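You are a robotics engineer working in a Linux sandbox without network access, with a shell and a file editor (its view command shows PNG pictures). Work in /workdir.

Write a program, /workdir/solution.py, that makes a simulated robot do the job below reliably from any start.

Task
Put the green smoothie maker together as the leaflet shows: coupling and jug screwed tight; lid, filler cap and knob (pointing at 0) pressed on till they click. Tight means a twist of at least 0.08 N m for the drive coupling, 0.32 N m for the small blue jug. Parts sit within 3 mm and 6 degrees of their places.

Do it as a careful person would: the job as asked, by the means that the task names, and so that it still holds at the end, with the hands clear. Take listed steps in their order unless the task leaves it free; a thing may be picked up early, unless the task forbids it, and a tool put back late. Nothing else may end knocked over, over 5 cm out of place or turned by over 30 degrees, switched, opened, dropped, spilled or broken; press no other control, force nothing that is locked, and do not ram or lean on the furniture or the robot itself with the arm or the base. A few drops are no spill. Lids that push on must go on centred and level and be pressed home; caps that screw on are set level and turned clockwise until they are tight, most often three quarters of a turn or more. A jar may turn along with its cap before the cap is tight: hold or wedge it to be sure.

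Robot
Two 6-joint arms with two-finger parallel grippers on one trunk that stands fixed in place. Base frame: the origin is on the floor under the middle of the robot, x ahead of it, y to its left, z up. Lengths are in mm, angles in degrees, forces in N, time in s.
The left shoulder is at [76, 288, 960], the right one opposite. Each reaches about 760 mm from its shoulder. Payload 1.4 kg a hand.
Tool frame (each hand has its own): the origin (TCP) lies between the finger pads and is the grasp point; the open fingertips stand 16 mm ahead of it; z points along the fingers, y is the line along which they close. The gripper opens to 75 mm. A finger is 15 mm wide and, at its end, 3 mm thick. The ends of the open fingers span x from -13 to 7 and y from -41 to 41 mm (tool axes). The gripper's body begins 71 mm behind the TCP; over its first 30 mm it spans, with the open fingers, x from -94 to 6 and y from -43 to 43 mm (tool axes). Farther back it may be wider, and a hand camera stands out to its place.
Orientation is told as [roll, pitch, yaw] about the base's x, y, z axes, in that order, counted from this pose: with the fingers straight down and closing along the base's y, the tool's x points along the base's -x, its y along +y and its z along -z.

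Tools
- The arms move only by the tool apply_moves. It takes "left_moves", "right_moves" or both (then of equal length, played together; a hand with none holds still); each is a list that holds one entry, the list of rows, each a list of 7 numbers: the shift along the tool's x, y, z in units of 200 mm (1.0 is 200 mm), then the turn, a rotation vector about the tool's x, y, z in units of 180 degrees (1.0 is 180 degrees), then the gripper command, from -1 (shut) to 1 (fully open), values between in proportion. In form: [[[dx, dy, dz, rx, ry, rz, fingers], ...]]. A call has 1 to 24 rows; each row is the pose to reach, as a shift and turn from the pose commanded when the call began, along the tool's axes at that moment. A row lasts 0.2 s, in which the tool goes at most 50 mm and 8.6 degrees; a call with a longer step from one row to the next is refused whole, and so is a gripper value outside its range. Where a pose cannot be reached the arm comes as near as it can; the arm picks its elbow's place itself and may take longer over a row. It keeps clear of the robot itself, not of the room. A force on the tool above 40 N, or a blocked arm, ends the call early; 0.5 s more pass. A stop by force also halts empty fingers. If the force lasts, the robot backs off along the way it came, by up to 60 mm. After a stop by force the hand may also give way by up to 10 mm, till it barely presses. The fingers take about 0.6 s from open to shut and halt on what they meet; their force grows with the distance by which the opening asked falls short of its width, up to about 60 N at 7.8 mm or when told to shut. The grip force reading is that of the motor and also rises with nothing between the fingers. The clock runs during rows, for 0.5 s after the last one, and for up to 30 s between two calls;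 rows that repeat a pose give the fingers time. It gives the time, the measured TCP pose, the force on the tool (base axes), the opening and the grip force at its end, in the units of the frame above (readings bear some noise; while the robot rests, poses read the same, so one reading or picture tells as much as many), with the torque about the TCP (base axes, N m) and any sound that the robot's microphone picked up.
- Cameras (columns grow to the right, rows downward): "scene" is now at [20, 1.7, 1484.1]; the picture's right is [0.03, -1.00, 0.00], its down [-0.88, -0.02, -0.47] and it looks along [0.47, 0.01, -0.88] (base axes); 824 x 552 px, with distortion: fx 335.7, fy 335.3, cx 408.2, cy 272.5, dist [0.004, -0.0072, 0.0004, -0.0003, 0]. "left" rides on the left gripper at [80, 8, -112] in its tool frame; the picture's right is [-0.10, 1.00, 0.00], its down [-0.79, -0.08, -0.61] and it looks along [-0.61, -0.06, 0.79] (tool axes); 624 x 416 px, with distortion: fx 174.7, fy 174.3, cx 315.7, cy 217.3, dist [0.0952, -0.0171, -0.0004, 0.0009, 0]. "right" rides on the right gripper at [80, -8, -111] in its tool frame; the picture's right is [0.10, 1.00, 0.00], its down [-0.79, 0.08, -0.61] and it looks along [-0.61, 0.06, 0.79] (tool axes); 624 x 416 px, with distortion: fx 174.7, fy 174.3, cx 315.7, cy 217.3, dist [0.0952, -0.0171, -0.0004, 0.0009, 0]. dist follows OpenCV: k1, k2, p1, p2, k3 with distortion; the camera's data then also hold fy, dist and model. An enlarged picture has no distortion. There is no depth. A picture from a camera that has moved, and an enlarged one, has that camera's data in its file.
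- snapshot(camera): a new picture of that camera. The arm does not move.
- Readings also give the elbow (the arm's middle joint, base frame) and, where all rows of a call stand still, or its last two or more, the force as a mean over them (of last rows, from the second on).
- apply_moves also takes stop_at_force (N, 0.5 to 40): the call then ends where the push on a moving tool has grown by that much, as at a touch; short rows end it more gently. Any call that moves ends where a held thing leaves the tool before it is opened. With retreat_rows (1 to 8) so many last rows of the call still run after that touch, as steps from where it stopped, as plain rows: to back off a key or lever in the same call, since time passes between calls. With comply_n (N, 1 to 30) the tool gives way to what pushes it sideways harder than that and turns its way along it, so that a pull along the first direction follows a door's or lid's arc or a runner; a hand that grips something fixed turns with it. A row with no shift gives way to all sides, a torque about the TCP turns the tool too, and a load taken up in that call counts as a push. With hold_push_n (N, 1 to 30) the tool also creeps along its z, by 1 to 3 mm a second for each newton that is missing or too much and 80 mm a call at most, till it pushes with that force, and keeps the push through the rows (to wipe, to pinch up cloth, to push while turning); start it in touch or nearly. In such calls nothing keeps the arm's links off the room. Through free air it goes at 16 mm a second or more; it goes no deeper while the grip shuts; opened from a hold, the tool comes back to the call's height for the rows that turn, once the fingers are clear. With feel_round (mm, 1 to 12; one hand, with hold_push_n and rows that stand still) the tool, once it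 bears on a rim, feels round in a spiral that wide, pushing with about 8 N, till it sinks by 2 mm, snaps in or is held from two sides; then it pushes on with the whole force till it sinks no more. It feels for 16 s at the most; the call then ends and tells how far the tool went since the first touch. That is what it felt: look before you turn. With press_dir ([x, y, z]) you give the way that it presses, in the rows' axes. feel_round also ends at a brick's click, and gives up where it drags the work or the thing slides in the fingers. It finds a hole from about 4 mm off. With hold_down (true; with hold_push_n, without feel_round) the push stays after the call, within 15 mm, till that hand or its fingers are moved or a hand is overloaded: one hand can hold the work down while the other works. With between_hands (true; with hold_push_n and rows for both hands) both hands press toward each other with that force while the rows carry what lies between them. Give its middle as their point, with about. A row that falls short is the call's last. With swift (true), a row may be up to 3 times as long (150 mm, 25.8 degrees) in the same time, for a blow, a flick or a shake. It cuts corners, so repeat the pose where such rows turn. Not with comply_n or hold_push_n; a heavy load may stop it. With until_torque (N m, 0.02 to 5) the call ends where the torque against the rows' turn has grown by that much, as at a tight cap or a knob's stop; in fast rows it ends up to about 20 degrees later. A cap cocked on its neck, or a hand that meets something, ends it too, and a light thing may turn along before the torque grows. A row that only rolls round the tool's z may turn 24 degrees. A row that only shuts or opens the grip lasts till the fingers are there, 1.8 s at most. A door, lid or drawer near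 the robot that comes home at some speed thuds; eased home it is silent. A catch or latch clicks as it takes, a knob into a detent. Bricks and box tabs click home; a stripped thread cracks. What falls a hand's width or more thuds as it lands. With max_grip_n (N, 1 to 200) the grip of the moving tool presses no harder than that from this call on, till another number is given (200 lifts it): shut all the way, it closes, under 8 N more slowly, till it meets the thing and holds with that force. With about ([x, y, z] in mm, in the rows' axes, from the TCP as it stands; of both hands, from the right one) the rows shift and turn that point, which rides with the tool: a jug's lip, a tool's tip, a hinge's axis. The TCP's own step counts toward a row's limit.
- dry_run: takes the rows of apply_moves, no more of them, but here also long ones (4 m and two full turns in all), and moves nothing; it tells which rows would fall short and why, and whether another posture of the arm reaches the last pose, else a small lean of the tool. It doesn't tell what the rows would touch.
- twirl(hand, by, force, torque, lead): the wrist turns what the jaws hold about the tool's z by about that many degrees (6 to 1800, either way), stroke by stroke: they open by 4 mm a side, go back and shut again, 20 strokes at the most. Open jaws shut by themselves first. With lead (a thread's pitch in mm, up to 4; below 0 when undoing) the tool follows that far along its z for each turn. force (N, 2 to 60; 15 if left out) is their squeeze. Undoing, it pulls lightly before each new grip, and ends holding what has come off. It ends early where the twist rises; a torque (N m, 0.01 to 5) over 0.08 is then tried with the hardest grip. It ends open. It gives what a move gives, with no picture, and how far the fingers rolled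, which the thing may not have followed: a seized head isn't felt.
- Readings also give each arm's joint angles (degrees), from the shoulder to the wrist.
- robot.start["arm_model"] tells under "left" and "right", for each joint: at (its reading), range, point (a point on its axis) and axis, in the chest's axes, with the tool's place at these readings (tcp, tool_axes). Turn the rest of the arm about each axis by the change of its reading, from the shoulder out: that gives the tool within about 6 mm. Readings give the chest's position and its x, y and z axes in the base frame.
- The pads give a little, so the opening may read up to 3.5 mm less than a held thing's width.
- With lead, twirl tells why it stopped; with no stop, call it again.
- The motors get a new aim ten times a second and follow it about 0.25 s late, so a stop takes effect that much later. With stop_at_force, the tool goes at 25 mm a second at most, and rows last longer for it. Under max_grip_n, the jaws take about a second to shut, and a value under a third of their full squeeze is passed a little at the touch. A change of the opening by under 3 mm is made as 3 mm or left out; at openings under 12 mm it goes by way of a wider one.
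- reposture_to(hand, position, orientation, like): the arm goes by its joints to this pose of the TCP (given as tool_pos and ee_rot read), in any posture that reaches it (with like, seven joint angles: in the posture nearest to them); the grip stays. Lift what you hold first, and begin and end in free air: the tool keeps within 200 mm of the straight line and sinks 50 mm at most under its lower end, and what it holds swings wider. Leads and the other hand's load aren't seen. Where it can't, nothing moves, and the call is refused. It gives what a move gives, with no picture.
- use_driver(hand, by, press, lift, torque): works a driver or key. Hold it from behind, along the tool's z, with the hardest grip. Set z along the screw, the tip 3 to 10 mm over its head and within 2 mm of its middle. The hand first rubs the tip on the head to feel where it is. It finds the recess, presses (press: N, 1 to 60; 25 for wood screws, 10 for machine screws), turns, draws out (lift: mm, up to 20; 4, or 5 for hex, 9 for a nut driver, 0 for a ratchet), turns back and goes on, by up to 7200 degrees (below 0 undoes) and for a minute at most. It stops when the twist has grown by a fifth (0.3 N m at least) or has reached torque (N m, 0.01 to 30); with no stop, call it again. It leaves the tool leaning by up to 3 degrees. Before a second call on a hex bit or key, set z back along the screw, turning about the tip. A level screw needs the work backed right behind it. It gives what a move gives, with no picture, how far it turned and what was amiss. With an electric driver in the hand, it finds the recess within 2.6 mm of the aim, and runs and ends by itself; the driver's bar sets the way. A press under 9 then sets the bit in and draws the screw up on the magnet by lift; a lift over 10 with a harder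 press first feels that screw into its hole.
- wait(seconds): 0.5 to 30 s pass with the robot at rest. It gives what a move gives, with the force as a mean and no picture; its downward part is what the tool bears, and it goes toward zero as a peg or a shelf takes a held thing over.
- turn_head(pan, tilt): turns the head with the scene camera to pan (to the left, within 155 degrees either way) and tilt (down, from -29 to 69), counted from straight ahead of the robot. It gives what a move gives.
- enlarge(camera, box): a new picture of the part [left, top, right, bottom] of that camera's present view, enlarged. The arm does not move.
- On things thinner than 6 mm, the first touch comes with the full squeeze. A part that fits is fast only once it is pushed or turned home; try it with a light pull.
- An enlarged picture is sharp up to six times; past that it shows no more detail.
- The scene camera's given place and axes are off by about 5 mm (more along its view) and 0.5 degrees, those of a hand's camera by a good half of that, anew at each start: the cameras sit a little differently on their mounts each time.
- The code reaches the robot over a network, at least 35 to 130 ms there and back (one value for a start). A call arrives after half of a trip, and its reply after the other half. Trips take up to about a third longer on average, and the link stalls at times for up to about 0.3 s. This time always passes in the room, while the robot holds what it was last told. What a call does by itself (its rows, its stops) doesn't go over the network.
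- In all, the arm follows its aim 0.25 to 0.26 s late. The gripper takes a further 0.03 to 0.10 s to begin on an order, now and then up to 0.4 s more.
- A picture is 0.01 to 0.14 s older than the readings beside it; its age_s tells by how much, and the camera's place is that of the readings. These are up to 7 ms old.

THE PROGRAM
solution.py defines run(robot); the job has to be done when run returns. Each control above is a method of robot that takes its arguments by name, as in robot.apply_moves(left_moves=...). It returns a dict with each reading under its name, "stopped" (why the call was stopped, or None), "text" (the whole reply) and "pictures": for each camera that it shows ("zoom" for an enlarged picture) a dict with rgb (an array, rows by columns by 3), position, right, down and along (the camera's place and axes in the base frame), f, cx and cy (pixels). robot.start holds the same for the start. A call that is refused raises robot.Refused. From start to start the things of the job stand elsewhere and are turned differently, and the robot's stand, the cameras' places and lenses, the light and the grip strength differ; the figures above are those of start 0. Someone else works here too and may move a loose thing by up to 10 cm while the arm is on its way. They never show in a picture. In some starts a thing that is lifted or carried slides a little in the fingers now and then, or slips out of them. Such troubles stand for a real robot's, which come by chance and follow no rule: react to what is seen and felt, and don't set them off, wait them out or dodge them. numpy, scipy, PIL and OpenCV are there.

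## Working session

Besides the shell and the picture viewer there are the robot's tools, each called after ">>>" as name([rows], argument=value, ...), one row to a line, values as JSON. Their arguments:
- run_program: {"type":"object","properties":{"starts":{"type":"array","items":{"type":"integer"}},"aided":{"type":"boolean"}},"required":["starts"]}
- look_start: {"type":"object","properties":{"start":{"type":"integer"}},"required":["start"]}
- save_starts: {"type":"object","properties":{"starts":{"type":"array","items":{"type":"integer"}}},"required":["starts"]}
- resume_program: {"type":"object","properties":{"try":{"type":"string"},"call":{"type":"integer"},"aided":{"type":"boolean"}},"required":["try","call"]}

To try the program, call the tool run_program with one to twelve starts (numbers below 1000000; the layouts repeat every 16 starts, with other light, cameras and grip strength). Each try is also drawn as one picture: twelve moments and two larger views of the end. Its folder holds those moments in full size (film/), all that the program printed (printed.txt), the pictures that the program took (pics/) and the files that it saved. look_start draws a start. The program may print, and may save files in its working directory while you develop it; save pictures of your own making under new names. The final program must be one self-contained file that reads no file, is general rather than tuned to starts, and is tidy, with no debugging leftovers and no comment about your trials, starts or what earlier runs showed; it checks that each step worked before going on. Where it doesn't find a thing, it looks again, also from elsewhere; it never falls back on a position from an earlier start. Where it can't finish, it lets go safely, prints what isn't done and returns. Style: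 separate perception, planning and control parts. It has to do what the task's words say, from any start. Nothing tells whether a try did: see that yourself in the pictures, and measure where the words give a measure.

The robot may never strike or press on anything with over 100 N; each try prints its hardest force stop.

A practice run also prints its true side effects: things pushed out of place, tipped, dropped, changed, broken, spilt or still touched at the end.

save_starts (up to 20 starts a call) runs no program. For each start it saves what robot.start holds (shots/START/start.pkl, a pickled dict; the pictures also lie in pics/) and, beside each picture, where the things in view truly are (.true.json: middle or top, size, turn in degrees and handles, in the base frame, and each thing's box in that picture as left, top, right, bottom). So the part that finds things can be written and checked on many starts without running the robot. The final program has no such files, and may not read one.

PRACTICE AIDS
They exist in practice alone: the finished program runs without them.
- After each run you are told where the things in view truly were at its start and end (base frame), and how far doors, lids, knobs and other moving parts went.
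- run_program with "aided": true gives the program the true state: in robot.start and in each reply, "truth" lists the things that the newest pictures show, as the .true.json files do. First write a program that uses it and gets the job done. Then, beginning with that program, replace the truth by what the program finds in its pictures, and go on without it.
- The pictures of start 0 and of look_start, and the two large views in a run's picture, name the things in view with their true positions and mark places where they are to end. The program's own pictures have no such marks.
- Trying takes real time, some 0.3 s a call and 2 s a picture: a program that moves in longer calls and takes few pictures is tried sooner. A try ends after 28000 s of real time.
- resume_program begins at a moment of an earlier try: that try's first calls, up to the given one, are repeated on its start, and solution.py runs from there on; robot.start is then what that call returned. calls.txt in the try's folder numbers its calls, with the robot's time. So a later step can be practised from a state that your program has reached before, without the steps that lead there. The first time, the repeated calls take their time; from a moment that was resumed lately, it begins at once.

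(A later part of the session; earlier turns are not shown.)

```bash
cd /workdir; cat src/a_head.py src/f_kin.py src/b_parts.py src/c_fit.py
```

```text
"""Puts the smoothie maker together in the leaflet's order.

Lengths are in mm and angles in degrees. The file has these parts: geometry,
part models, perception, planning, control and the job's steps.
"""
from contextlib import suppress

import cv2
import numpy as np
from scipy.ndimage import gaussian_filter1d, maximum_filter1d, minimum_filter1d
from scipy.optimize import least_squares
from scipy.spatial.transform import Rotation


class Trouble(Exception):
    """A step did not go as planned."""


class Blocked(Trouble):
    """The arm was stopped by what it met."""


# =============================================================================
# Geometry
# =============================================================================

UP = np.array([0.0, 0.0, 1.0])
TOOL_DOWN = np.diag([-1.0, 1.0, -1.0])


def unit(v):
    v = np.asarray(v, float)
    return v / (np.linalg.norm(v, axis=-1, keepdims=True) + 1e-12)


def wrap(angle, period=360.0):
    return (angle + period / 2) % period - period / 2


def rot(vector):
    return Rotation.from_rotvec(np.radians(np.asarray(vector, float))).as_matrix()


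def rot_vector(matrix):
    return np.degrees(Rotation.from_matrix(matrix).as_rotvec())


def rot_z(angle):
    c, s = np.cos(np.radians(angle)), np.sin(np.radians(angle))
    return np.array([[c, -s, 0], [s, c, 0], [0, 0, 1.0]])


def rot_between(a, b):
    axis = np.cross(a, b)
    return rot(unit(axis) * np.degrees(np.arctan2(np.linalg.norm(axis), np.dot(a, b))))


def heading(angle):
    return rot_z(angle)[:, 0]


def circle(radius, count=12):
    return np.array([radius * heading(a) for a in np.arange(count) * 360 / count])


def bearing(v):
    return np.degrees(np.arctan2(v[1], v[0]))


class Pose:
    """A rigid transform."""

    def __init__(self, p=(0, 0, 0), R=None):
        self.p = np.array(p, float)
        self.R = np.eye(3) if R is None else np.array(R, float)

    def __matmul__(self, other):
        if isinstance(other, Pose):
            return Pose(self.p + self.R @ other.p, self.R @ other.R)
        return np.asarray(other, float) @ self.R.T + self.p

    @property
    def inv(self):
        return Pose(-self.R.T @ self.p, self.R.T)

    @property
    def yaw(self):
        return bearing(rot_between(self.R[:, 2], UP) @ self.R[:, 0])

    @property
    def tilt(self):
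        return np.degrees(np.arccos(np.clip(self.R[2, 2], -1, 1)))

    def shifted(self, by):
        return Pose(self.p + by, self.R)

    def raised(self, by):
        return self.shifted(UP * by)

    def turned(self, vector, about):
        R = rot(vector)
        return Pose(about + R @ (self.p - about), R @ self.R)

    def toward(self, other, share):
        turn = rot((1 - share) * rot_vector(self.R @ other.R.T))
        return Pose(self.p + share * (other.p - self.p), turn @ other.R)

    def gap(self, other):
        """Distance and angle to another pose."""
        return np.linalg.norm(other.p - self.p), np.linalg.norm(rot_vector(other.R @ self.R.T))


def upright(p, yaw=0.0):
    return Pose(p, rot_z(yaw))



# =============================================================================
# Geometry of the arms
# =============================================================================

SWING, SHOULDER, ELBOW, PITCH, YAW, ROLL = range(6)
JOINT_LOW = np.array([-140.0, -88, 28, -88, -88, -118])
JOINT_HIGH = np.array([140.0, 118, 175, 88, 88, 118])
UPPER_ARM, FOREARM, FOREARM_BEND = 264.0, np.hypot(245, 60), np.arctan2(60, 245)
WRIST, HAND, TCP_OFFSET = 74.0, 166.3, 44.0


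def tool_axes(yaw, lean):
    """The tool with its closing line level, leaning so that the fingers point toward yaw."""
    return rot_z(yaw) @ rot([0, -lean, 0]) @ TOOL_DOWN


class Linkage:
    """One arm's joints: swing, shoulder, elbow, wrist pitch, wrist yaw and roll."""

    def __init__(self, side):
        self.root = np.array([60.0, 300.0 * side, 960.0])

    def chain(self, joints):
        """The tool's pose, and a point and the axis of each joint."""
        swing, shoulder, elbow, pitch, yaw, roll = np.radians(joints)
        out = np.array([np.cos(swing), np.sin(swing), 0])
        side = np.array([-np.sin(swing), np.cos(swing), 0])
        fore = shoulder + elbow - FOREARM_BEND
        dip = shoulder + elbow + pitch - np.pi / 2
        ahead = np.cos(dip) * out - np.sin(dip) * UP
        under = -np.sin(dip) * out - np.cos(dip) * UP
        at_shoulder = self.root + 20 * out
        at_elbow = at_shoulder + UPPER_ARM * (np.sin(shoulder) * out + np.cos(shoulder) * UP)
        at_pitch = at_elbow + FOREARM * (np.sin(fore) * out + np.cos(fore) * UP)
        at_yaw = at_pitch + WRIST * ahead
        z = np.cos(yaw) * ahead + np.sin(yaw) * side
        level = np.cos(yaw) * side - np.sin(yaw) * ahead
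        x, y = np.cos(roll) * under + np.sin(roll) * level, np.cos(roll) * level - np.sin(roll) * under
        pose = Pose(at_yaw + HAND * z + TCP_OFFSET * x, np.array([x, y, z]).T)
        points = np.array([self.root, at_shoulder, at_elbow, at_pitch, at_yaw, at_yaw])
        return pose, points, np.array([UP, side, side, side, -under, z])

    def forward(self, joints):
        return self.chain(joints)[0]

    def jacobian(self, joints, point):
        """Shift of a point in the hand (mm) and turn of the hand, for a radian of each joint."""
        _, points, axes = self.chain(joints)
        return np.vstack([np.cross(axes, point - points).T, axes.T])

    def inverse(self, pose, least_elbow=0.0):
        """The joint angles for a pose; out of reach, the arm is stretched toward it as far as the elbow may."""
        x, z = pose.R[:, 0], pose.R[:, 2]
        wrist = pose.p - HAND * z - TCP_OFFSET * x - self.root
        swing = np.arctan2(wrist[1], wrist[0])
        out = np.array([np.cos(swing), np.sin(swing), 0])
        side = np.array([-np.sin(swing), np.cos(swing), 0])
        yaw = np.arcsin(np.clip(z @ side, -1, 1))
        dip = np.arctan2(-z[2], z @ out)
        r, h = wrist @ out - 20 - WRIST * np.cos(dip), wrist[2] + WRIST * np.sin(dip)
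        bend = np.arccos(np.clip((r * r + h * h - UPPER_ARM ** 2 - FOREARM ** 2) / (2 * UPPER_ARM * FOREARM), -1, 1))
        bend = max(bend, np.radians(least_elbow) - FOREARM_BEND)
        shoulder = np.arctan2(r, h) - np.arctan2(FOREARM * np.sin(bend), UPPER_ARM + FOREARM * np.cos(bend))
        elbow = bend + FOREARM_BEND
        ahead = np.cos(dip) * out - np.sin(dip) * UP
        under = -np.sin(dip) * out - np.cos(dip) * UP
        roll = np.arctan2(x @ (np.cos(yaw) * side - np.sin(yaw) * ahead), x @ under)
        return np.degrees([swing, shoulder, elbow, dip - shoulder - elbow + np.pi / 2, yaw, roll])


TABLE, TRAY = 740.0, 744.0
PLATE_FRONT, PLATE_TOP = 176.0, 858.0
COLLAR_FLOOR, COLLAR_TOP, COLLAR_IN, COLLAR_OUT, SLOT = 92.75, 104.0, 36.0, 45.0, 7.75
SHAFT = np.array([94.0, 0.0, 34.5])
FOOT_FLOOR = 19.4
DIGITS = (
    [[(0, 5.1), (-1.7, 4.6), (-2.8, 3.3), (-3.35, 1.2), (-3.35, -1.2), (-2.8, -3.3), (-1.7, -4.6), (0, -5.1), (1.7, -4.6),
      (2.8, -3.3), (3.35, -1.2), (3.35, 1.2), (2.8, 3.3), (1.7, 4.6)],
     [(0, 3.6), (-1.1, 3), (-1.5, 1.2), (-1.5, -1.2), (-1.1, -3), (0, -3.6), (1.1, -3), (1.5, -1.2), (1.5, 1.2), (1.1, 3)]],
    [[(1, 5.05), (-0.8, 5.05), (-3.3, 3.4), (-3.3, 1.9), (-0.85, 3.4), (-0.85, -3.55), (-3.35, -3.55), (-3.35, -5.05),
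      (3.35, -5.05), (3.35, -3.55), (1, -3.55)]],
    [[(2, 4.7), (0, 5.1), (-2.2, 4.4), (-3.3, 2.4), (-1.5, 2.2), (-0.9, 3.3), (0.3, 3.6), (1.3, 3.1), (1.5, 2), (0.8, 0.8),
      (-2.9, -2.9), (-3.45, -3.8), (-3.45, -5.05), (3.45, -5.05), (3.45, -3.55), (-1.3, -3.55), (2.3, -0.1), (3.2, 1.4), (3.2, 3.2)]],
    [[(0, 5.05), (-2.3, 4.3), (-3.3, 2.5), (-1.5, 2.3), (-0.6, 3.5), (1, 3.3), (1.4, 1.8), (0.5, 0.9), (-1, 0.8), (-1, -0.7),
      (1.1, -1), (1.7, -2.2), (1, -3.3), (-0.8, -3.3), (-1.7, -2.1), (-3.5, -2.3), (-2.3, -4.4), (0, -5.05), (2.3, -4.5),
      (3.5, -2.9), (3.3, -1.2), (1.6, 0.1), (3, 1.2), (3.3, 3), (2.2, 4.5)]])


def base_shape():
    """The motor base: x points from the collar to the panel, the slots and the "0" lie along y."""
    lines = []
    for end in (-1, 1):
        for side in (-SLOT, SLOT):
            a, b = (np.array([side, end * np.sqrt(r * r - SLOT * SLOT), COLLAR_TOP]) for r in (COLLAR_IN, COLLAR_OUT))
            down = (COLLAR_FLOOR - COLLAR_TOP) * UP
            lines += [(a, b), (a, a + down), (b, b + down)]
    for number, outlines in enumerate(DIGITS):
        middle = SHAFT + [-0.5, -0.25, 0] + 26.2 * heading(45 * number - 90)
        for outline in outlines:
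            points = [middle + [-v, u, 0] for u, v in outline]
            lines += zip(points, points[1:] + points[:1])
    rods = [rod for rod in rounded_edges((50, -44.15, 2.8), (135, 44.15, SHAFT[2]), 6.2) if rod[3][0] >= 0]
    rods += [(SHAFT, SHAFT + 7.5 * UP, 3), (COLLAR_FLOOR * UP, (COLLAR_FLOOR + 6.3) * UP, 3)]
    profile = [(0, 4), (63, 4), (61, 40), (51, COLLAR_FLOOR - 3), (48, COLLAR_FLOOR), (COLLAR_OUT, COLLAR_FLOOR, 1),
               (COLLAR_OUT, COLLAR_TOP, 1), (COLLAR_IN, COLLAR_TOP, 1), (COLLAR_IN, COLLAR_FLOOR, 1), (0, COLLAR_FLOOR)]
    return Shape(profile, boxes=[[(40, -42.5, 4.5), (133.4, 42.5, 33)]], rods=rods, lines=lines, spacing=1.8,
                 cuts=[[(-SLOT, -50, COLLAR_FLOOR), (SLOT, 50, COLLAR_TOP + 2)]], outline=(COLLAR_FLOOR - 0.1, 999))


LUGS = [[(33, -6.5, 0.4), (45.25, 6.5, 10.1)], [(-45.25, -6.5, 0.4), (-33, 6.5, 10.1)]]
HANDLE = [((57, 0, 131.5), (78, 0, 129.7), 7), ((91.2, 0, 118), (87.2, 0, 74), 7), ((78, 0, 64.8), (52, 0, 55.3), 7)]
JUG_WALL = Shape([(26, 0), (30, 0), (30, 10), (42.4, 29.5), (55, 127), (55, 144), (54.9, 146), (40.4, 29.5), (26, 9)],
                 rods=HANDLE, clear=True, spacing=3, outline=(-1, 145))
JUG_BEAD = Shape([(54 + 1.3 * np.cos(a), 148.5 + 1.3 * np.sin(a)) for a in np.radians(range(-165, 180, 30))], spacing=2.5)
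SHAPES = {
    "base": base_shape(),
    "knob": Shape([(0, 0.2), (15.95, 0.2), *fillet(15.95, 18, 3.25), (0, 18)], lines=stroke([(3, 0, 18.3), (15, 0, 18.3)], 3),
                  spacing=1.2),
    "coupling": Shape([(3.7, 0.3), (14.67, 0.3), (14.67, 9.3, 1), (3.7, 9.3, 1)], spacing=1.2),
    "foot": Shape([(0, 0.4), (34.87, 0.4), (34.87, 31.5, 1), (31.9, 31.5), (30.65, 30.2, 1), (30.65, FOOT_FLOOR, 1), (0, FOOT_FLOOR)],
                  boxes=LUGS, lines=[edge for lug in LUGS for edge in box_edges(*lug)]),
    "ring": Shape([(23, 0.55), (29.5, 0.55), (29.5, 3.45, 1), (23, 3.45, 1)], spacing=1.5),
    "jug": Stack([(JUG_WALL, Pose()), (JUG_BEAD, Pose())]),
    "lid": Shape([(0, 0), (49.5, 0), (49.5, 10.5), (58, 10.5), (58, 15, 1), (26, 15), (26, 30, 1), (20, 30, 1), (18, 28),
                  (18, 10), (0, 10)], spacing=2.5),
    "cap": Shape([(0, 0), (16.5, 0), (16.5, 7.5), (22, 7.5), *fillet(22, 28, 4.5), (0, 28)], spacing=1.5),
}
MARKED = ("base", "knob", "foot", "jug")


class Seat:
    """Where a part ends on its host, how far above that it first meets the host, and with how much play it goes in.

    While it goes in, the camera watches a thing, in the spheres (x, y, z, radius) given after its name, best from within
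    a sector (bearing from the seat, spread). A part with a period fits only at turns that are multiples of it; one with
    a tip goes in leaning by that angle, far side first.
    """

    def __init__(self, host, pose, entry, play, watch, sector=(0, 180), period=0, tip=0):
        self.host, self.pose, self.entry, self.play = host, pose, entry, play
        self.watch, self.sector, self.period, self.tip = watch, sector, period, tip


COLLAR = ("base", (0, 0, 100, 52))
SEATS = {
    "knob": Seat("base", upright(SHAFT, -90), 8.3, 0.7, ("base", (104, 0, 36, 48)), sector=(68, 100), period=360),
    "coupling": Seat("base", upright((COLLAR_FLOOR - 0.5) * UP), 7.8, 0.7, COLLAR),
    "foot": Seat("base", upright((COLLAR_FLOOR - 0.5) * UP, 90), 11.75, 0.9, COLLAR, period=180),
    "ring": Seat("foot", upright(FOOT_FLOOR * UP), 12.2, 1.1, COLLAR, tip=10),
    "jug": Seat("foot", upright((FOOT_FLOOR + 3.6) * UP), 8.6, 1.0, COLLAR),
    "lid": Seat("jug", upright(139.5 * UP), 10.5, 1.6, ("jug",)),
    "cap": Seat("lid", upright(22.5 * UP), 7.5, 1.4, ("lid",)),
}

# =============================================================================
# Perception: pictures and model fitting
# =============================================================================


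def camera_pose(picture):
    axes = np.array([picture["right"], picture["down"], picture["along"]]).T
    return Pose(picture["position"], Rotation.from_matrix(axes).as_matrix())


class View:
    """A picture without distortion and the pose of the camera that took it."""

    def __init__(self, picture, pose=None):
        self.f = float(picture["f"])
        self.centre = np.array([picture["cx"], picture["cy"]], float)
        self.rgb = np.ascontiguousarray(picture["rgb"])
        if picture.get("dist") is not None:
            lens = np.array([[self.f, 0, self.centre[0]], [0, picture["fy"], self.centre[1]], [0, 0, 1]])
            ideal = np.array([[self.f, 0, self.centre[0]], [0, self.f, self.centre[1]], [0, 0, 1]])
            self.rgb = cv2.undistort(self.rgb, lens, np.array(picture["dist"], float), None, ideal)
        self.pose = pose or camera_pose(picture)
        self.size = np.array(self.rgb.shape[1::-1])
        self._tone = None
        self._grain = {}

    def project(self, points):
        q = self.pose.inv @ points
        return q[..., :2] / np.maximum(q[..., 2:], 1e-3) * self.f + self.centre

    def ray(self, pixels):
        flat = (np.asarray(pixels, float) - self.centre) / self.f
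        return unit(np.concatenate([flat, np.ones(flat.shape[:-1] + (1,))], axis=-1) @ self.pose.R.T)

    def on_level(self, pixels, z):
        ray = self.ray(pixels)
        return self.pose.p + ray * (z - self.pose.p[2]) / np.minimum(ray[..., 2:], -1e-3)

    def scale(self, point):
        """Pixels per millimetre at a point."""
        return self.f / max((self.pose.inv @ point)[2], 10.0)

    def shows(self, pixels, border=2):
        return np.all((pixels > border) & (pixels < self.size - 1 - border), axis=-1)

    @property
    def tone(self):
        """Brightness and two colour differences, on a scale that evens out the exposure."""
        if self._tone is None:
            level = np.log(cv2.GaussianBlur(self.rgb.astype(np.float32), (0, 0), 0.9) + 25)
            mix = np.array([[0.3, 0.5, 0.2], [1.0, -1.0, 0.0], [0.4, 0.4, -0.8]], np.float32)
            self._tone = level @ mix.T
        return self._tone

    def grain(self, shrink):
        """The direction of the edges as a double-angle field, in a picture so many times smaller."""
        if shrink not in self._grain:
            tone = cv2.GaussianBlur(self.tone, (0, 0), 0.5 * shrink)[::shrink, ::shrink]
            gx, gy = (cv2.Sobel(tone, cv2.CV_32F, *d) / 8 for d in ((1, 0), (0, 1)))
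            power = (gx * gx + gy * gy).sum(axis=2) + 0.012 ** 2
            field = np.dstack([(gx * gx - gy * gy).sum(axis=2), (2 * gx * gy).sum(axis=2)]) / power[..., None]
            self._grain[shrink] = cv2.GaussianBlur(field, (0, 0), 0.7)
        return self._grain[shrink]


def sample(image, pixels):
    flat = np.asarray(pixels, np.float32).reshape(len(pixels), -1, 2)
    values = cv2.remap(image, flat, None, cv2.INTER_LINEAR, borderMode=cv2.BORDER_REPLICATE)
    return values.reshape(np.shape(pixels)[:-1] + image.shape[2:])


def hidden(points, eye, solids, grow):
    """Which points are hidden from the eye by any of the (solid, pose) pairs, grown by so many mm."""
    steps = np.concatenate([np.arange(1.0, 20), np.arange(20, 130, 2.5)])
    path = points[:, None] + unit(eye - points)[:, None] * steps[:, None]
    covered = np.zeros(len(points), bool)
    for solid, pose in solids:
        covered |= solid.contains(pose.inv @ path, grow).any(axis=1)
    return covered


def visible_edges(view, shape, pose, others=(), marks=False):
    points, tangents = shape.edges(pose.inv @ view.pose.p, marks)
    near = view.shows(view.project(pose @ points), -100)
    points, tangents = points[near], tangents[near]
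    keep = ~(hidden(pose @ points, view.pose.p, [(shape, pose)], -0.6) | hidden(pose @ points, view.pose.p, others, 0.6))
    return points[keep], tangents[keep]


def edge_pixels(view, pose, points, tangents):
    pixels = view.project(pose @ points)
    along = unit(view.project(pose @ (points + 0.1 * tangents)) - pixels)
    return pixels, along[:, ::-1] * [1, -1]


def double_angle(normals):
    return np.stack([normals[:, 0] ** 2 - normals[:, 1] ** 2, 2 * normals[:, 0] * normals[:, 1]], axis=1)


def best_yaw(view, shape, pose, turns, others, doubt=0.1):
    """The pose turned about its axis by that one of turns which fits the shape's marks best; wide turns meet doubt."""
    shrink = int(np.clip(round(0.5 * view.scale(pose.p)), 1, 4))
    scores = []
    for turn in turns:
        turned = pose @ upright((0, 0, 0), turn)
        pixels, normals = edge_pixels(view, turned, *visible_edges(view, shape, turned, others, marks=True))
        agreement = np.sum(sample(view.grain(shrink), pixels / shrink) * double_angle(normals), axis=1) if len(pixels) else []
        scores.append(np.sum(agreement * view.shows(pixels)) / (len(pixels) + 10) - doubt * (abs(turn) > 15))
    return pose @ upright((0, 0, 0), turns[np.argmax(scores)])


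def pointer_yaw(view, pose):
    """The knob's pose, turned to where its top is reddest."""
    turns = np.arange(0, 360, 2)
    spokes = circle(1.0, len(turns))[:, None] * np.arange(5.0, 15)[:, None] + SHAPES["knob"].height * UP
    redness = gaussian_filter1d(sample(view.tone, view.project(pose @ spokes))[..., 1].mean(axis=1), 3, mode="wrap")
    return pose @ upright((0, 0, 0), turns[redness.argmax()] * (redness.max() > np.median(redness) + 0.08))


def match_template(view, pixels, normals, reach, shrink):
    """The best shift (pixels, within reach) of a set of edges over the picture, and its score."""
    field = view.grain(shrink)
    span = int(np.ceil(reach / shrink))
    cells = np.round(pixels / shrink).astype(int)
    low, high = cells.min(axis=0), cells.max(axis=0)
    template = np.zeros((high[1] - low[1] + 1, high[0] - low[0] + 1, 2), np.float32)
    np.add.at(template, (cells[:, 1] - low[1], cells[:, 0] - low[0]), double_angle(normals) / len(pixels))
    size = tuple(int(v) for v in high - low + 1 + 2 * span)
    move = np.float32([[1, 0, span - low[0]], [0, 1, span - low[1]]])
    scores = cv2.matchTemplate(cv2.warpAffine(field, move, size), template, cv2.TM_CCORR)
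    _, best, _, where = cv2.minMaxLoc(scores)
    return (np.array(where) - span) * shrink, best


def search(view, shape, guesses, reach, others=(), level=False):
    """Slides each guessed pose over the picture by up to reach mm; gives (score, pose), best first.

    With level, the pose keeps its height; otherwise it keeps its distance from the camera.
    """
    found = []
    for pose in guesses:
        points, tangents = visible_edges(view, shape, pose, others)
        if len(points) < 12:
            continue
        middle = pose @ points.mean(axis=0)
        scale = view.scale(middle)
        pixels, normals = edge_pixels(view, pose, points, tangents)
        shrink = int(np.clip(round(scale * max(0.7, shape.radius / 45)), 1, 6))
        shift, score = match_template(view, pixels, normals, min(reach * scale, 400), shrink)
        pixel = view.project(middle) + shift
        if level:
            moved = view.on_level(pixel, middle[2])
        else:
            ray = view.ray(pixel)
            moved = view.pose.p + ray * (view.f / scale) / (ray @ view.pose.R[:, 2])
        found.append((score, pose.shifted(moved - middle)))
    return sorted(found, key=lambda item: -item[0])


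def nearest_edges(view, pixels, normals, spread):
    """For each model edge: the offset (pixels) to the likeliest picture edge, and its weight."""
    reach = int(np.ceil(2.5 * spread)) + 2
    offsets = np.arange(-reach, reach + 1.0)
    along = normals[:, ::-1] * [-1, 1]
    grid = (pixels[:, None, None] + offsets[:, None, None] * normals[:, None, None]
            + np.array([-2.0, 0.0, 2.0])[:, None] * along[:, None, None])
    profile = sample(view.tone, grid).mean(axis=2)
    slope = np.linalg.norm(profile[:, 2:] - profile[:, :-2], axis=2) / 2
    plain = slope * np.exp(profile[:, 1:-1, 0])
    left, middle, right = plain[:, :-2], plain[:, 1:-1], plain[:, 2:]
    position = offsets[2:-2] + np.clip(0.5 * (left - right) / np.minimum(left - 2 * middle + right, -1e-9), -0.5, 0.5)
    slope = slope[:, 1:-1]
    strength = np.where((middle >= left) & (middle > right), slope ** 2 / (slope ** 2 + 0.02 ** 2), 0)
    merit = strength * slope ** 0.3 * np.exp(-0.5 * (position / (1.5 * spread)) ** 2)
    rows, best = np.arange(len(pixels)), merit.argmax(axis=1)
    return position[rows, best], strength[rows, best] * view.shows(pixels, 3)


class Fit:
    """A fitted pose, the share of the model's edges that the picture bears out, and its information."""

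    def __init__(self, pose, quality, count, information):
        self.pose, self.quality, self.count, self.information = pose, quality, count, information


def refine(view, shape, pose, others=(), prior=None, slack=(20, 20, 20, 4, 4, 10), start=1.5):
    """Fits a pose to the picture's edges, starting within about `start` mm of them.

    The pose is drawn toward the prior with the given slack (mm and degrees, in the prior's axes).
    """
    prior = prior or pose
    axes = np.kron(np.eye(2), prior.R)
    stiffness = axes @ np.diag(1 / np.array(slack, float) ** 2) @ axes.T
    scale = view.scale(pose.p)
    floor = max(0.8, 0.2 * scale)
    information = np.zeros((6, 6))
    for turn, spread in enumerate(np.geomspace(max(start * scale, 1.5 * floor), floor, 9)):
        if turn % 3 == 0:
            points, tangents = visible_edges(view, shape, pose, others)
        if len(points) < 12:
            return Fit(pose, 0.0, 0, information)
        pixels, normals = edge_pixels(view, pose, points, tangents)
        offset, strength = nearest_edges(view, pixels, normals, min(spread, 25))
        local = view.pose.inv @ (pose @ points)
        depth = np.maximum(local[:, 2:], 10)
        toward = np.hstack([normals, -np.sum(normals * local[:, :2] / depth, axis=1, keepdims=True)])
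        toward = (view.f / depth * toward) @ view.pose.R.T
        jacobian = np.hstack([toward, np.radians(np.cross(points @ pose.R.T, toward))])
        away = np.concatenate([pose.p - prior.p, rot_vector(pose.R @ prior.R.T)])
        step = np.zeros(6)
        for _ in range(3):
            weight = strength / (1 + ((offset - jacobian @ step) / spread) ** 2) ** 2 / (3 * spread) ** 2
            information = jacobian.T @ (weight[:, None] * jacobian)
            step = np.linalg.solve(information + stiffness, jacobian.T @ (weight * offset) - stiffness @ away)
        pose = Pose(pose.p + step[:3], rot(step[3:]) @ pose.R)
    inside = view.shows(pixels, 3)
    close = np.abs(offset - jacobian @ step) < 1.6 * floor
    quality = np.sum(close * np.minimum(1, 2.5 * strength)) / max(inside.sum(), 0.6 * len(inside))
    return Fit(pose, quality, int(inside.sum()), information)
```

```bash
cd /workdir; cat src/d_calib.py src/e_survey.py
```

```text
def settle_fit(view, shape, pose, others, slack, sweep):
    """Refines a rough pose, trying the yaws within sweep on the way."""
    rough = refine(view, shape, pose, others, slack=slack, start=1.5 + shape.radius / 25).pose
    if sweep:
        turns = np.arange(-sweep, sweep + 1, 1.5 if sweep < 20 else 3)
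        rough = pointer_yaw(view, rough) if shape is SHAPES["knob"] else best_yaw(view, shape, rough, turns, others)
        pose = pose @ upright((0, 0, 0), wrap(rough.yaw - pose.yaw))
    return refine(view, shape, rough, others, prior=pose, slack=slack, start=1.2)


def locate(view, shape, guesses, reach, others=(), slack=(20, 20, 2, 1, 1, 15), level=True, sweep=0, enough=0.85):
    """The best fit that a search round the guessed poses leads to."""
    best = Fit(guesses[0], 0.0, 0, np.zeros((6, 6)))
    for _, pose in search(view, shape, guesses, reach, others, level)[:4]:
        best = max(best, settle_fit(view, shape, pose, others, slack, sweep), key=lambda fit: fit.quality)
        if best.quality > enough:
            break
    return best


def variants(view, pose, middle, depth, tilt, yaw=0):
    """The pose, nearer and farther along the line of sight, tipped to and from the camera, and turned."""
    point = pose @ middle
    ahead = unit(point - view.pose.p)
    return [pose.turned(a * unit(np.cross(ahead, UP)) + b * UP, point).shifted(d * ahead)
            for d in np.linspace(-depth, depth, 1 + 2 * int(np.ceil(depth / 10))) for a in sorted({-tilt, 0, tilt}) for b in sorted({-yaw, 0, yaw})]


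def leanings(pose, middle, tilt):
    """The pose, tipped to all sides."""
    return [pose.turned(tilt * heading(a), pose @ middle) for a in range(0, 360, 45)]


# =============================================================================
# Perception: where a hand and its camera truly are
# =============================================================================


class Calibration:
    """An arm's joint offsets and camera mount, from what its camera saw of its fingers and of the base.

    The values are six joint offsets, a turn of the mount and a rise of the whole arm.
    """

    PRIOR = np.array([1.5] * 3 + [3.0] * 3 + [0.3] * 3 + [2.0])
    LANDMARK_PRIOR = np.array([25.0, 25.0, 8.0])
    NOISE = np.array([0.6] * 3 + [0.25] * 3)

    def __init__(self, side, mount):
        self.side, self.mount = side, mount
        self.values = np.zeros(10)
        self.linkage = Linkage(side)
        self.middle = self.linkage.inverse(Pose([420, 260 * side, 850], tool_axes(0, 0)))
        self.sightings = []
        self.landmarks = []

    @property
    def offsets(self):
        return self.values[:6]

    def _linkage(self, values):
        """The true linkage: in the middle of its reach the offsets turn the tool but hardly shift it."""
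        linkage = Linkage(self.side)
        linkage.root += linkage.forward(self.middle).p - linkage.forward(self.middle + values[:6]).p + values[9] * UP
        return linkage

    def _camera(self, joints, linkage, values):
        return linkage.forward(joints + values[:6]) @ Pose(R=rot(values[6:9])) @ self.mount

    def tool(self, joints):
        return self.linkage.forward(joints + self.offsets)

    def camera(self, joints):
        return self._camera(joints, self.linkage, self.values)

    def fit_mount(self, view, opening):
        """Corrects the camera's place on the hand by the fingertips; tells whether they were clear to see."""
        tool = view.pose @ self.mount.inv
        fit = locate(view, finger_outlines(opening), variants(view, tool, (0, 0, 0), 6, 0), 14,
                     slack=(5, 5, 5, 0.3, 0.3, 0.3), level=False)
        if fit.quality > 0.85:
            self.mount = fit.pose.inv @ view.pose
        return fit.quality > 0.85

    def add_landmark(self, expected):
        """Begins a series of sightings of the base, which stands near that pose."""
        self.landmarks.append([upright([*expected.p[:2], TABLE], expected.yaw), np.zeros(3)])

    def landmark(self, index=-1, shift=None):
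        expected, known = self.landmarks[index]
        x, y, yaw = known if shift is None else shift
        return upright(expected.p + [x, y, 0], expected.yaw + yaw)

    def note(self, view, fit):
        """Adds a sighting of the last landmark; the one that then fits worst is dropped if it is far off."""
        spread = np.linalg.inv(fit.information + 1e-4 * np.eye(6)) + np.diag(self.NOISE ** 2)
        self.sightings.append((len(self.landmarks) - 1, view.joints, view.pose.inv @ fit.pose,
                               np.linalg.inv(np.linalg.cholesky(spread))))
        misfits = self._solve()
        if len(misfits) > 2 and misfits.max() > 4.5:
            del self.sightings[misfits.argmax()]
            self._solve()

    def _solve(self):
        def residuals(values):
            shifts, linkage = values[10:].reshape(-1, 3), self._linkage(values)
            parts = [values[:10] / self.PRIOR, (shifts / self.LANDMARK_PRIOR).ravel()]
            for index, joints, seen, whiten in self.sightings:
                pose, place = self._camera(joints, linkage, values) @ seen, self.landmark(index, shifts[index])
                misfit = whiten @ np.concatenate([pose.p - place.p, rot_vector(pose.R @ place.R.T)])
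                parts.append(misfit / (1 + misfit @ misfit / 9) ** 0.25)
            return np.concatenate(parts)

        start = np.concatenate([self.values] + [shift for _, shift in self.landmarks])
        result = least_squares(residuals, start, ftol=1e-4)
        self.values = result.x[:10]
        self.linkage = self._linkage(self.values)
        for landmark, shift in zip(self.landmarks, result.x[10:].reshape(-1, 3)):
            landmark[1] = shift
        misfits = np.linalg.norm(result.fun[len(start):].reshape(-1, 6), axis=1)
        log('cal', self.values, fp(self.landmark()), misfits)  # dev
        return misfits


# =============================================================================
# Perception: keeping track of the things
# =============================================================================


def extent(name):
    """Spheres (x, y, z, radius) that hold what is to be seen of a thing."""
    shape = SHAPES[name]
    special = {"base": [(0, 0, 98, 55), (96, 0, 25, 58)], "foot": [(0, 0, 14, 47)],
               "jug": [(0, 0, 135, 62), (0, 0, 20, 46), (85, 0, 100, 35)]}
    return special.get(name, [(0, 0, shape.height / 2, 1.15 * shape.radius)])


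class Scene:
    """Where the things stand, which of them are mounted on the base and fastened there, and where one sits in a hand."""

    SURE = 0.62

    def __init__(self):
        self.things = {"table": Pose(), "robot": Pose()}
        self.mounted = ["base"]
        self.fastened = set()
        self.held = {}
        self.places, self.sides, self.lanes = [], {}, {}
        self.worktop = None

    def around(self, *leaving_out):
        return {name: pose for name, pose in self.things.items() if name not in leaving_out and name not in self.held}

    def seat(self, name, turn=0.0):
        return self.things[SEATS[name].host] @ SEATS[name].pose @ upright((0, 0, 0), turn)

    def shape(self, name, whole):
        """A thing's shape; the whole base takes in what is mounted on it."""
        if name != "base" or not whole or len(self.mounted) == 1:
            return SHAPES[name]
        return Stack([(SHAPES[other], self.things[name].inv @ self.things[other]) for other in self.mounted])

    def update(self, name, pose):
        """Notes a thing's pose; what is mounted or lies on the base moves along."""
        old = self.things.get(name)
        if name in self.mounted and old:
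            change = pose @ old.inv if name == "base" else Pose(pose.p - old.p)
            self.things.update({other: change @ self.things[other] for other in self.things
                                if other in self.mounted or not self.on_worktop(other)})
        self.things[name] = pose

    def discover(self, name, pose, lanes):
        """Notes a thing that was seen from afar, standing on the worktop."""
        self.lanes[name] = lanes
        log('lanes', name, lanes) if lanes else 0  # dev
        self.update(name, upright([*pose.p[:2], level_of(name)], pose.yaw))
        self.places.append(pose.p)
        self.sides[name] = np.sign(pose.p[1])

    def on_worktop(self, name):
        return self.things[name].p[2] < TRAY + 20

    def lose(self, name):
        """Notes that a loose part is not where it was thought to be."""
        if name not in self.mounted:
            del self.things[name]

    def mount(self, name, turn=0.0):
        self.things[name] = self.seat(name, turn)
        self.mounted.append(name)

    def unmount(self, name, found):
        """Notes that a part is not on its seat but at that pose as seen from there, or at an unknown place."""
        self.mounted.remove(name)
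        del self.things[name]
        if found:
            self.things[name] = self.seat(name) @ found

    def dropped(self, name, pose):
        """Notes that a part has left the fingers at that pose: it lies below, on its host or on the worktop."""
        seat = self.seat(name)
        over_host = np.linalg.norm((pose.p - seat.p)[:2]) < 25 and pose.p[2] > seat.p[2] - 5
        self.things[name] = upright([*pose.p[:2], min(seat.p[2] + 4, pose.p[2]) if over_host else level_of(name)], pose.yaw)

    def screens(self, arm, name):
        """What may hide a thing from a hand's camera."""
        near = [(SHAPES[other], pose) for other, pose in self.around(name).items()
                if other in SHAPES and other != "jug" and np.linalg.norm((pose.p - arm.pose.p)[:2]) < 170]
        held = [(SHAPES[other], arm.pose @ pose) for other, pose in self.held.items() if other != name]
        return [(Fingers(arm.width + 2 * (arm.opening == 0)), arm.pose), *near, *held]

    def expected(self, arm, name):
        return arm.pose @ self.held[name] if name in self.held else self.things[name]

    def sight(self, arm, name, *spheres, reach=8.0, tilt=1.5):
        """Fits a thing in the hand's picture, within reach (mm) and tilt of where it is thought to be."""
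        shape, spheres = SHAPES[name], np.array(spheres or extent(name), float)
        view = arm.look(self.expected(arm, name) @ spheres[:, :3], spheres[:, 3] + reach)
        guess, others = self.expected(arm, name), self.screens(arm, name)
        slack = [4 + reach / 2] * 3 + [tilt, tilt, 8]
        if name == "base":
            guess, slack[2] = upright([*guess.p[:2], np.clip(guess.p[2], TABLE - 3, TABLE + 3)], guess.yaw), 2 * tilt
        sweep = {"base": (0, 15), "knob": (15, 15), "foot": (15, 90), "jug": (15, 180)}.get(name, (0, 0))[reach > 22]

        def merit(fit):
            return fit.quality - 0.08 * np.linalg.norm((fit.pose.p - guess.p) * [1, 1, 2]) / max(reach, 10)

        guesses = variants(view, guess, spheres[0, :3], min(reach, 20), 4 * (tilt > 2) * max(1, tilt / 5), 8 * (sweep > 0))
        if tilt > 2 and name in ("jug", "ring"):
            guesses += leanings(guess, spheres[0, :3], 4 if name == "jug" else 12)
        fit = settle_fit(view, shape, guess, others, slack, sweep)
        for tries, span, level in (([guess], reach, name not in self.held and tilt < 5), (guesses, reach + 8, False)):
            if merit(fit) < (0.83 if reach > 8 or tries is not guesses else 0.7):
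                fit = max(fit, locate(view, shape, tries, span, others, slack, level, sweep), key=merit)
        show(view, [(shape, fit.pose)], '%s %.2f' % (name, fit.quality), others)  # dev
        log('held' if name in self.held else 'look', name, fp(fit.pose), 'q %.2f' % fit.quality, fit.count, 'moved', fit.pose.p - guess.p, 'true', arm.robot.tinfo(name))  # dev
        return view, fit

    def credible(self, arm, name, fit, reach):
        """Whether a fit is good, within reach of where the thing was and, if that stands, at its level."""
        expected = self.expected(arm, name)
        level = level_of(name) if name not in self.held and self.on_worktop(name) else expected.p[2]
        return fit.quality >= self.SURE and fit.pose.gap(expected)[0] < reach and abs(fit.pose.p[2] - level) < 14

    def inspect(self, arm, name, *spheres, reach=8.0, tilt=1.5):
        """Finds a thing anew, standing or in the hand, and gives its pose; a doubtful sighting is taken again."""
        _, fit = self.sight(arm, name, *spheres, reach=reach, tilt=tilt)
        if not self.credible(arm, name, fit, reach):
            arm.rest()
            _, fit = self.sight(arm, name, *spheres, reach=reach + 6, tilt=2 * tilt)
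        if not self.credible(arm, name, fit, 2 * reach + 12):
            raise Trouble(f"the {name} is not where it was")
        if name in self.held:
            self.held[name] = arm.pose.inv @ fit.pose
        else:
            self.update(name, fit.pose)
        return fit.pose


# =============================================================================
# Perception: finding the things on the table
# =============================================================================

# How a thing stands out from what is round it (brightness, red against green, yellow against blue), where on it
# that shows, at which radii round that point, and at which radius its surroundings lie. The knob is known by its pointer.
LOOKS = {
    "base": ((0.0, -0.22, 0.0), (0, 0, 30), (20, 45), 105),
    "jug": ((-0.05, -0.12, -0.19), (0, 0, 85), (15, 38), 98),
    "lid": ((-0.9, 0.0, 0.0), (0, 0, 15), (25, 48), 80),
    "cap": ((0.15, 0.11, 0.66), (0, 0, 20), (6, 15), 40),
    "ring": ((-0.2, 0.45, 0.22), (0, 0, 8), (26,), 46),
    "foot": ((-0.45, -0.05, -0.05), (0, 0, 22), (14, 28), 58),
    "coupling": ((-0.72, 0.0, 0.0), (0, 0, 7), (6, 10), 26),
    "knob": ((-0.12, 0.12, 0.06), (9, 0, 18), (1.2,), 7),
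}
WORKTOP = np.stack(np.meshgrid(np.arange(140, 880, 3.0), np.arange(-570, 570, 3.0), TRAY, indexing="ij"), axis=-1)[:, :, 0]
WITHIN_REACH = np.any([np.linalg.norm((WORKTOP - Linkage(side).root)[..., :2], axis=-1) < 790 for side in (-1, 1)], axis=0)


def tones_round(view, points, radii):
    """The picture's tones on level circles round the points."""
    return np.array([sample(view.tone, view.project(points + offset)) for radius in radii for offset in circle(radius)])


def likeness(view, name, points):
    """How much the colours at the points, against those nearly all round them, are a thing's; about 1 at best."""
    colour, _, radii, outside = LOOKS[name]
    weights = np.array([1.0, 3.0, 2.5], np.float32)
    contrasts = (tones_round(view, points, radii).mean(axis=0) - tones_round(view, points, [outside])) * weights
    colour = colour * weights / np.sum((colour * weights) ** 2)
    along = np.sort(contrasts @ colour, axis=0)[2]
    across = np.linalg.norm(np.cross(np.median(contrasts, axis=0), colour), axis=-1)
    return (np.minimum(along, 1 + 0.1 * np.tanh(along - 1)) - across / np.maximum(along, 1)) * view.shows(view.project(points))


def likely_places(view, name):
    """The places on the worktop that look most like a thing, best first."""
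    _, middle, radii, outside = LOOKS[name]
    score = np.maximum(likeness(view, name, WORKTOP + middle[2] * UP), 0).astype(np.float32)
    score = cv2.GaussianBlur(score, (0, 0), (outside - radii[-1]) / 12) * WITHIN_REACH
    span = 2 * int(SHAPES[name].radius / 3) + 1
    peaks = (score == cv2.dilate(score, np.ones((span, span)))) & (score > 0.1)
    return WORKTOP[peaks][np.argsort(-score[peaks])]


def level_of(name):
    return {"base": TABLE, "ring": TRAY + 7}.get(name, TRAY)


def verify(view, name, shape, place):
    """The best fit of a thing that stands near a place; it counts for nothing where the colours are wrong.

    The base's shape tells enough, and parts on it hide its colour.
    """
    guess = upright([*place[:2], level_of(name)])
    guesses = [guess] + leanings(guess, (0, 0, 0), 12) * (name == "ring")
    fit = locate(view, shape, guesses, 20 + 1.2 * shape.radius, slack=(20, 20, 4, 1, 1, 15), sweep=180 * (name in MARKED))
    coloured = likeness(view, name, fit.pose @ [LOOKS[name][1]])[0] > 0
    return fit.quality * (coloured or name == "base" and fit.quality > 0.7), fit.pose


def find(eye, view, name, shape, known, last=None):
    """A thing's pose, or None, from enlargements of its last place and of likely ones that no known thing takes up."""
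    def taken(point):
        return any(np.linalg.norm((point - pose.p)[:2]) < SHAPES[other].radius + 8 for other, pose in known.items())

    needed = np.interp(shape.radius, [16, 22, 50], [0.72, 0.6, 0.45])
    best = (needed, None)
    places = [*([last.p] if last else []), *likely_places(view, name)]
    for place in [place for place in places if not taken(place)][:8]:
        close = eye.look(place + shape.height / 2 * UP, {"base": 135, "jug": 105}.get(name, 1.5 * shape.radius + 15) + shape.height / 4)
        quality, pose = verify(close, name, shape, place)
        show(close, [(shape, pose)], 'find%s %.2f' % (name, quality), flip=False)  # dev
        log('find', name, place[:2], fp(pose), 'q %.2f' % quality, 'true', eye.robot.tinfo(name))  # dev
        if quality > best[0] and not taken(pose.p):
            best = (quality, pose)
        if best[0] > needed + 0.1:
            break
    return best[1]


def rims(view, middle):
    """The bearing and distance of each long straight edge close to a place on the worktop, such as a tray's rim."""
    normals, distances, strength = circle(1, 240)[:, None, None], np.arange(12, 31, 0.5), 0
    for along in (np.arange(18, 80, 1.5), -np.arange(18, 80, 1.5)):
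        pixels = view.project(middle + 8 * UP + normals * distances[:, None, None] + np.cross(UP, normals) * along[:, None])
        tones = sample(view.tone[..., 0], pixels)
        in_sight = view.shows(pixels) & (view.on_level(pixels, PLATE_TOP)[..., 0] > PLATE_FRONT + 10)
        low, high = np.percentile((tones[:, 2:] - tones[:, :-2]) * in_sight[:, 1:-1], [30, 70], axis=2)
        strength = np.maximum(strength, np.maximum(low, -high))
    best = strength.max(axis=1)
    peaks = np.flatnonzero((best == maximum_filter1d(best, 61, mode="wrap")) & (best > 0.1))
    return [(bearing(normals[i, 0, 0]), distances[1 + np.argmax(strength[i] > best[i] / 2)]) for i in peaks]


def rails(view, middle):
    """The bearing along which the picture changes least near a point: that of the rails which the ring lies on."""
    points = middle + np.vstack([circle(radius, 5 * radius) for radius in range(2, 16)])

    def change(angle):
        ahead, behind = (sample(view.tone, view.project(points + way * heading(angle))) for way in (-1, 1))
        return np.abs(ahead - behind).mean()

    return min(range(0, 180, 3), key=change)


def lanes(eye, name, pose):
    """The directions (bearing, spread) in which the hand has to face for its fingers to get down beside a low part."""
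    if name == "ring":
        return [(rails(eye.look(pose.p, 40), pose.p), 15)]
    edges = rims(eye.look(pose.p, 80), pose.p) if name in ("knob", "coupling") else []
    return [(toward, np.interp(distance, [18, 24, 28, 30], [14, 30, 48, 90])) for toward, distance in edges]


def steepness(tone):
    return np.linalg.norm(np.dstack([cv2.Sobel(tone, cv2.CV_32F, *way) / 8 for way in ((1, 0), (0, 1))]), axis=2)


class Worktop:
    """Tells from the head's view where nothing lies. The base and soft shadows count as bare table."""

    def __init__(self, view, base):
        self.view = view
        sharp = steepness(view.tone) - steepness(cv2.GaussianBlur(view.tone, (0, 0), 2.5))
        _, labels, stats, _ = cv2.connectedComponentsWithStats(np.uint8(sharp > 0.016))
        edges = np.float32((labels > 0) & (stats[labels, cv2.CC_STAT_AREA] > 4))
        self.cluttered = cv2.morphologyEx(cv2.dilate(edges, np.ones((3, 3))), cv2.MORPH_CLOSE, np.ones((5, 5)))
        redness = cv2.GaussianBlur(view.tone[..., 1], (0, 0), 2)
        beside = sample(redness, view.project(base @ circle(85, 36)))
        table = np.median(beside[beside > np.percentile(beside, 75) - 0.09])
        covered = np.maximum(self.cluttered, redness > table + 0.045)
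        tower = np.vstack([circle(75, 36), circle(72, 36) + 45 * UP, circle(58, 36) + 125 * UP])
        panel = [corner for edge in box_edges((0, -56, 0), (148, 56, 40)) for corner in edge]
        for solid in (tower, panel):
            cv2.fillConvexPoly(covered, cv2.convexHull(np.round(view.project(base @ solid)).astype(np.int32)), 0)
        self.covered = cv2.morphologyEx(covered, cv2.MORPH_OPEN, np.ones((2 * int(7 * view.scale(base.p)) + 1,) * 2))

    def plain(self, points):
        return sample(self.cluttered, self.view.project(points)) < 0.5

    def bare(self, points):
        return sample(self.covered, self.view.project(points)) < 0.5


def survey(head, scene):
    """Finds the base, with what is mounted on it, and the parts on the worktop; what isn't seen stays as it was."""
    view, seen = head.glance(), {}
    for name in LOOKS:
        if name not in scene.things or scene.on_worktop(name):
            pose = find(head, view, name, scene.shape(name, whole=True), seen, scene.things.get(name))
            if pose:
                seen[name] = pose
                scene.discover(name, pose, lanes(head, name, pose))
    if "base" in seen:
        view.pose = view.pose.shifted(scene.things["base"].p - seen["base"].p)
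    if "base" in scene.things:
        scene.worktop = Worktop(view, scene.things["base"])
    return seen
```

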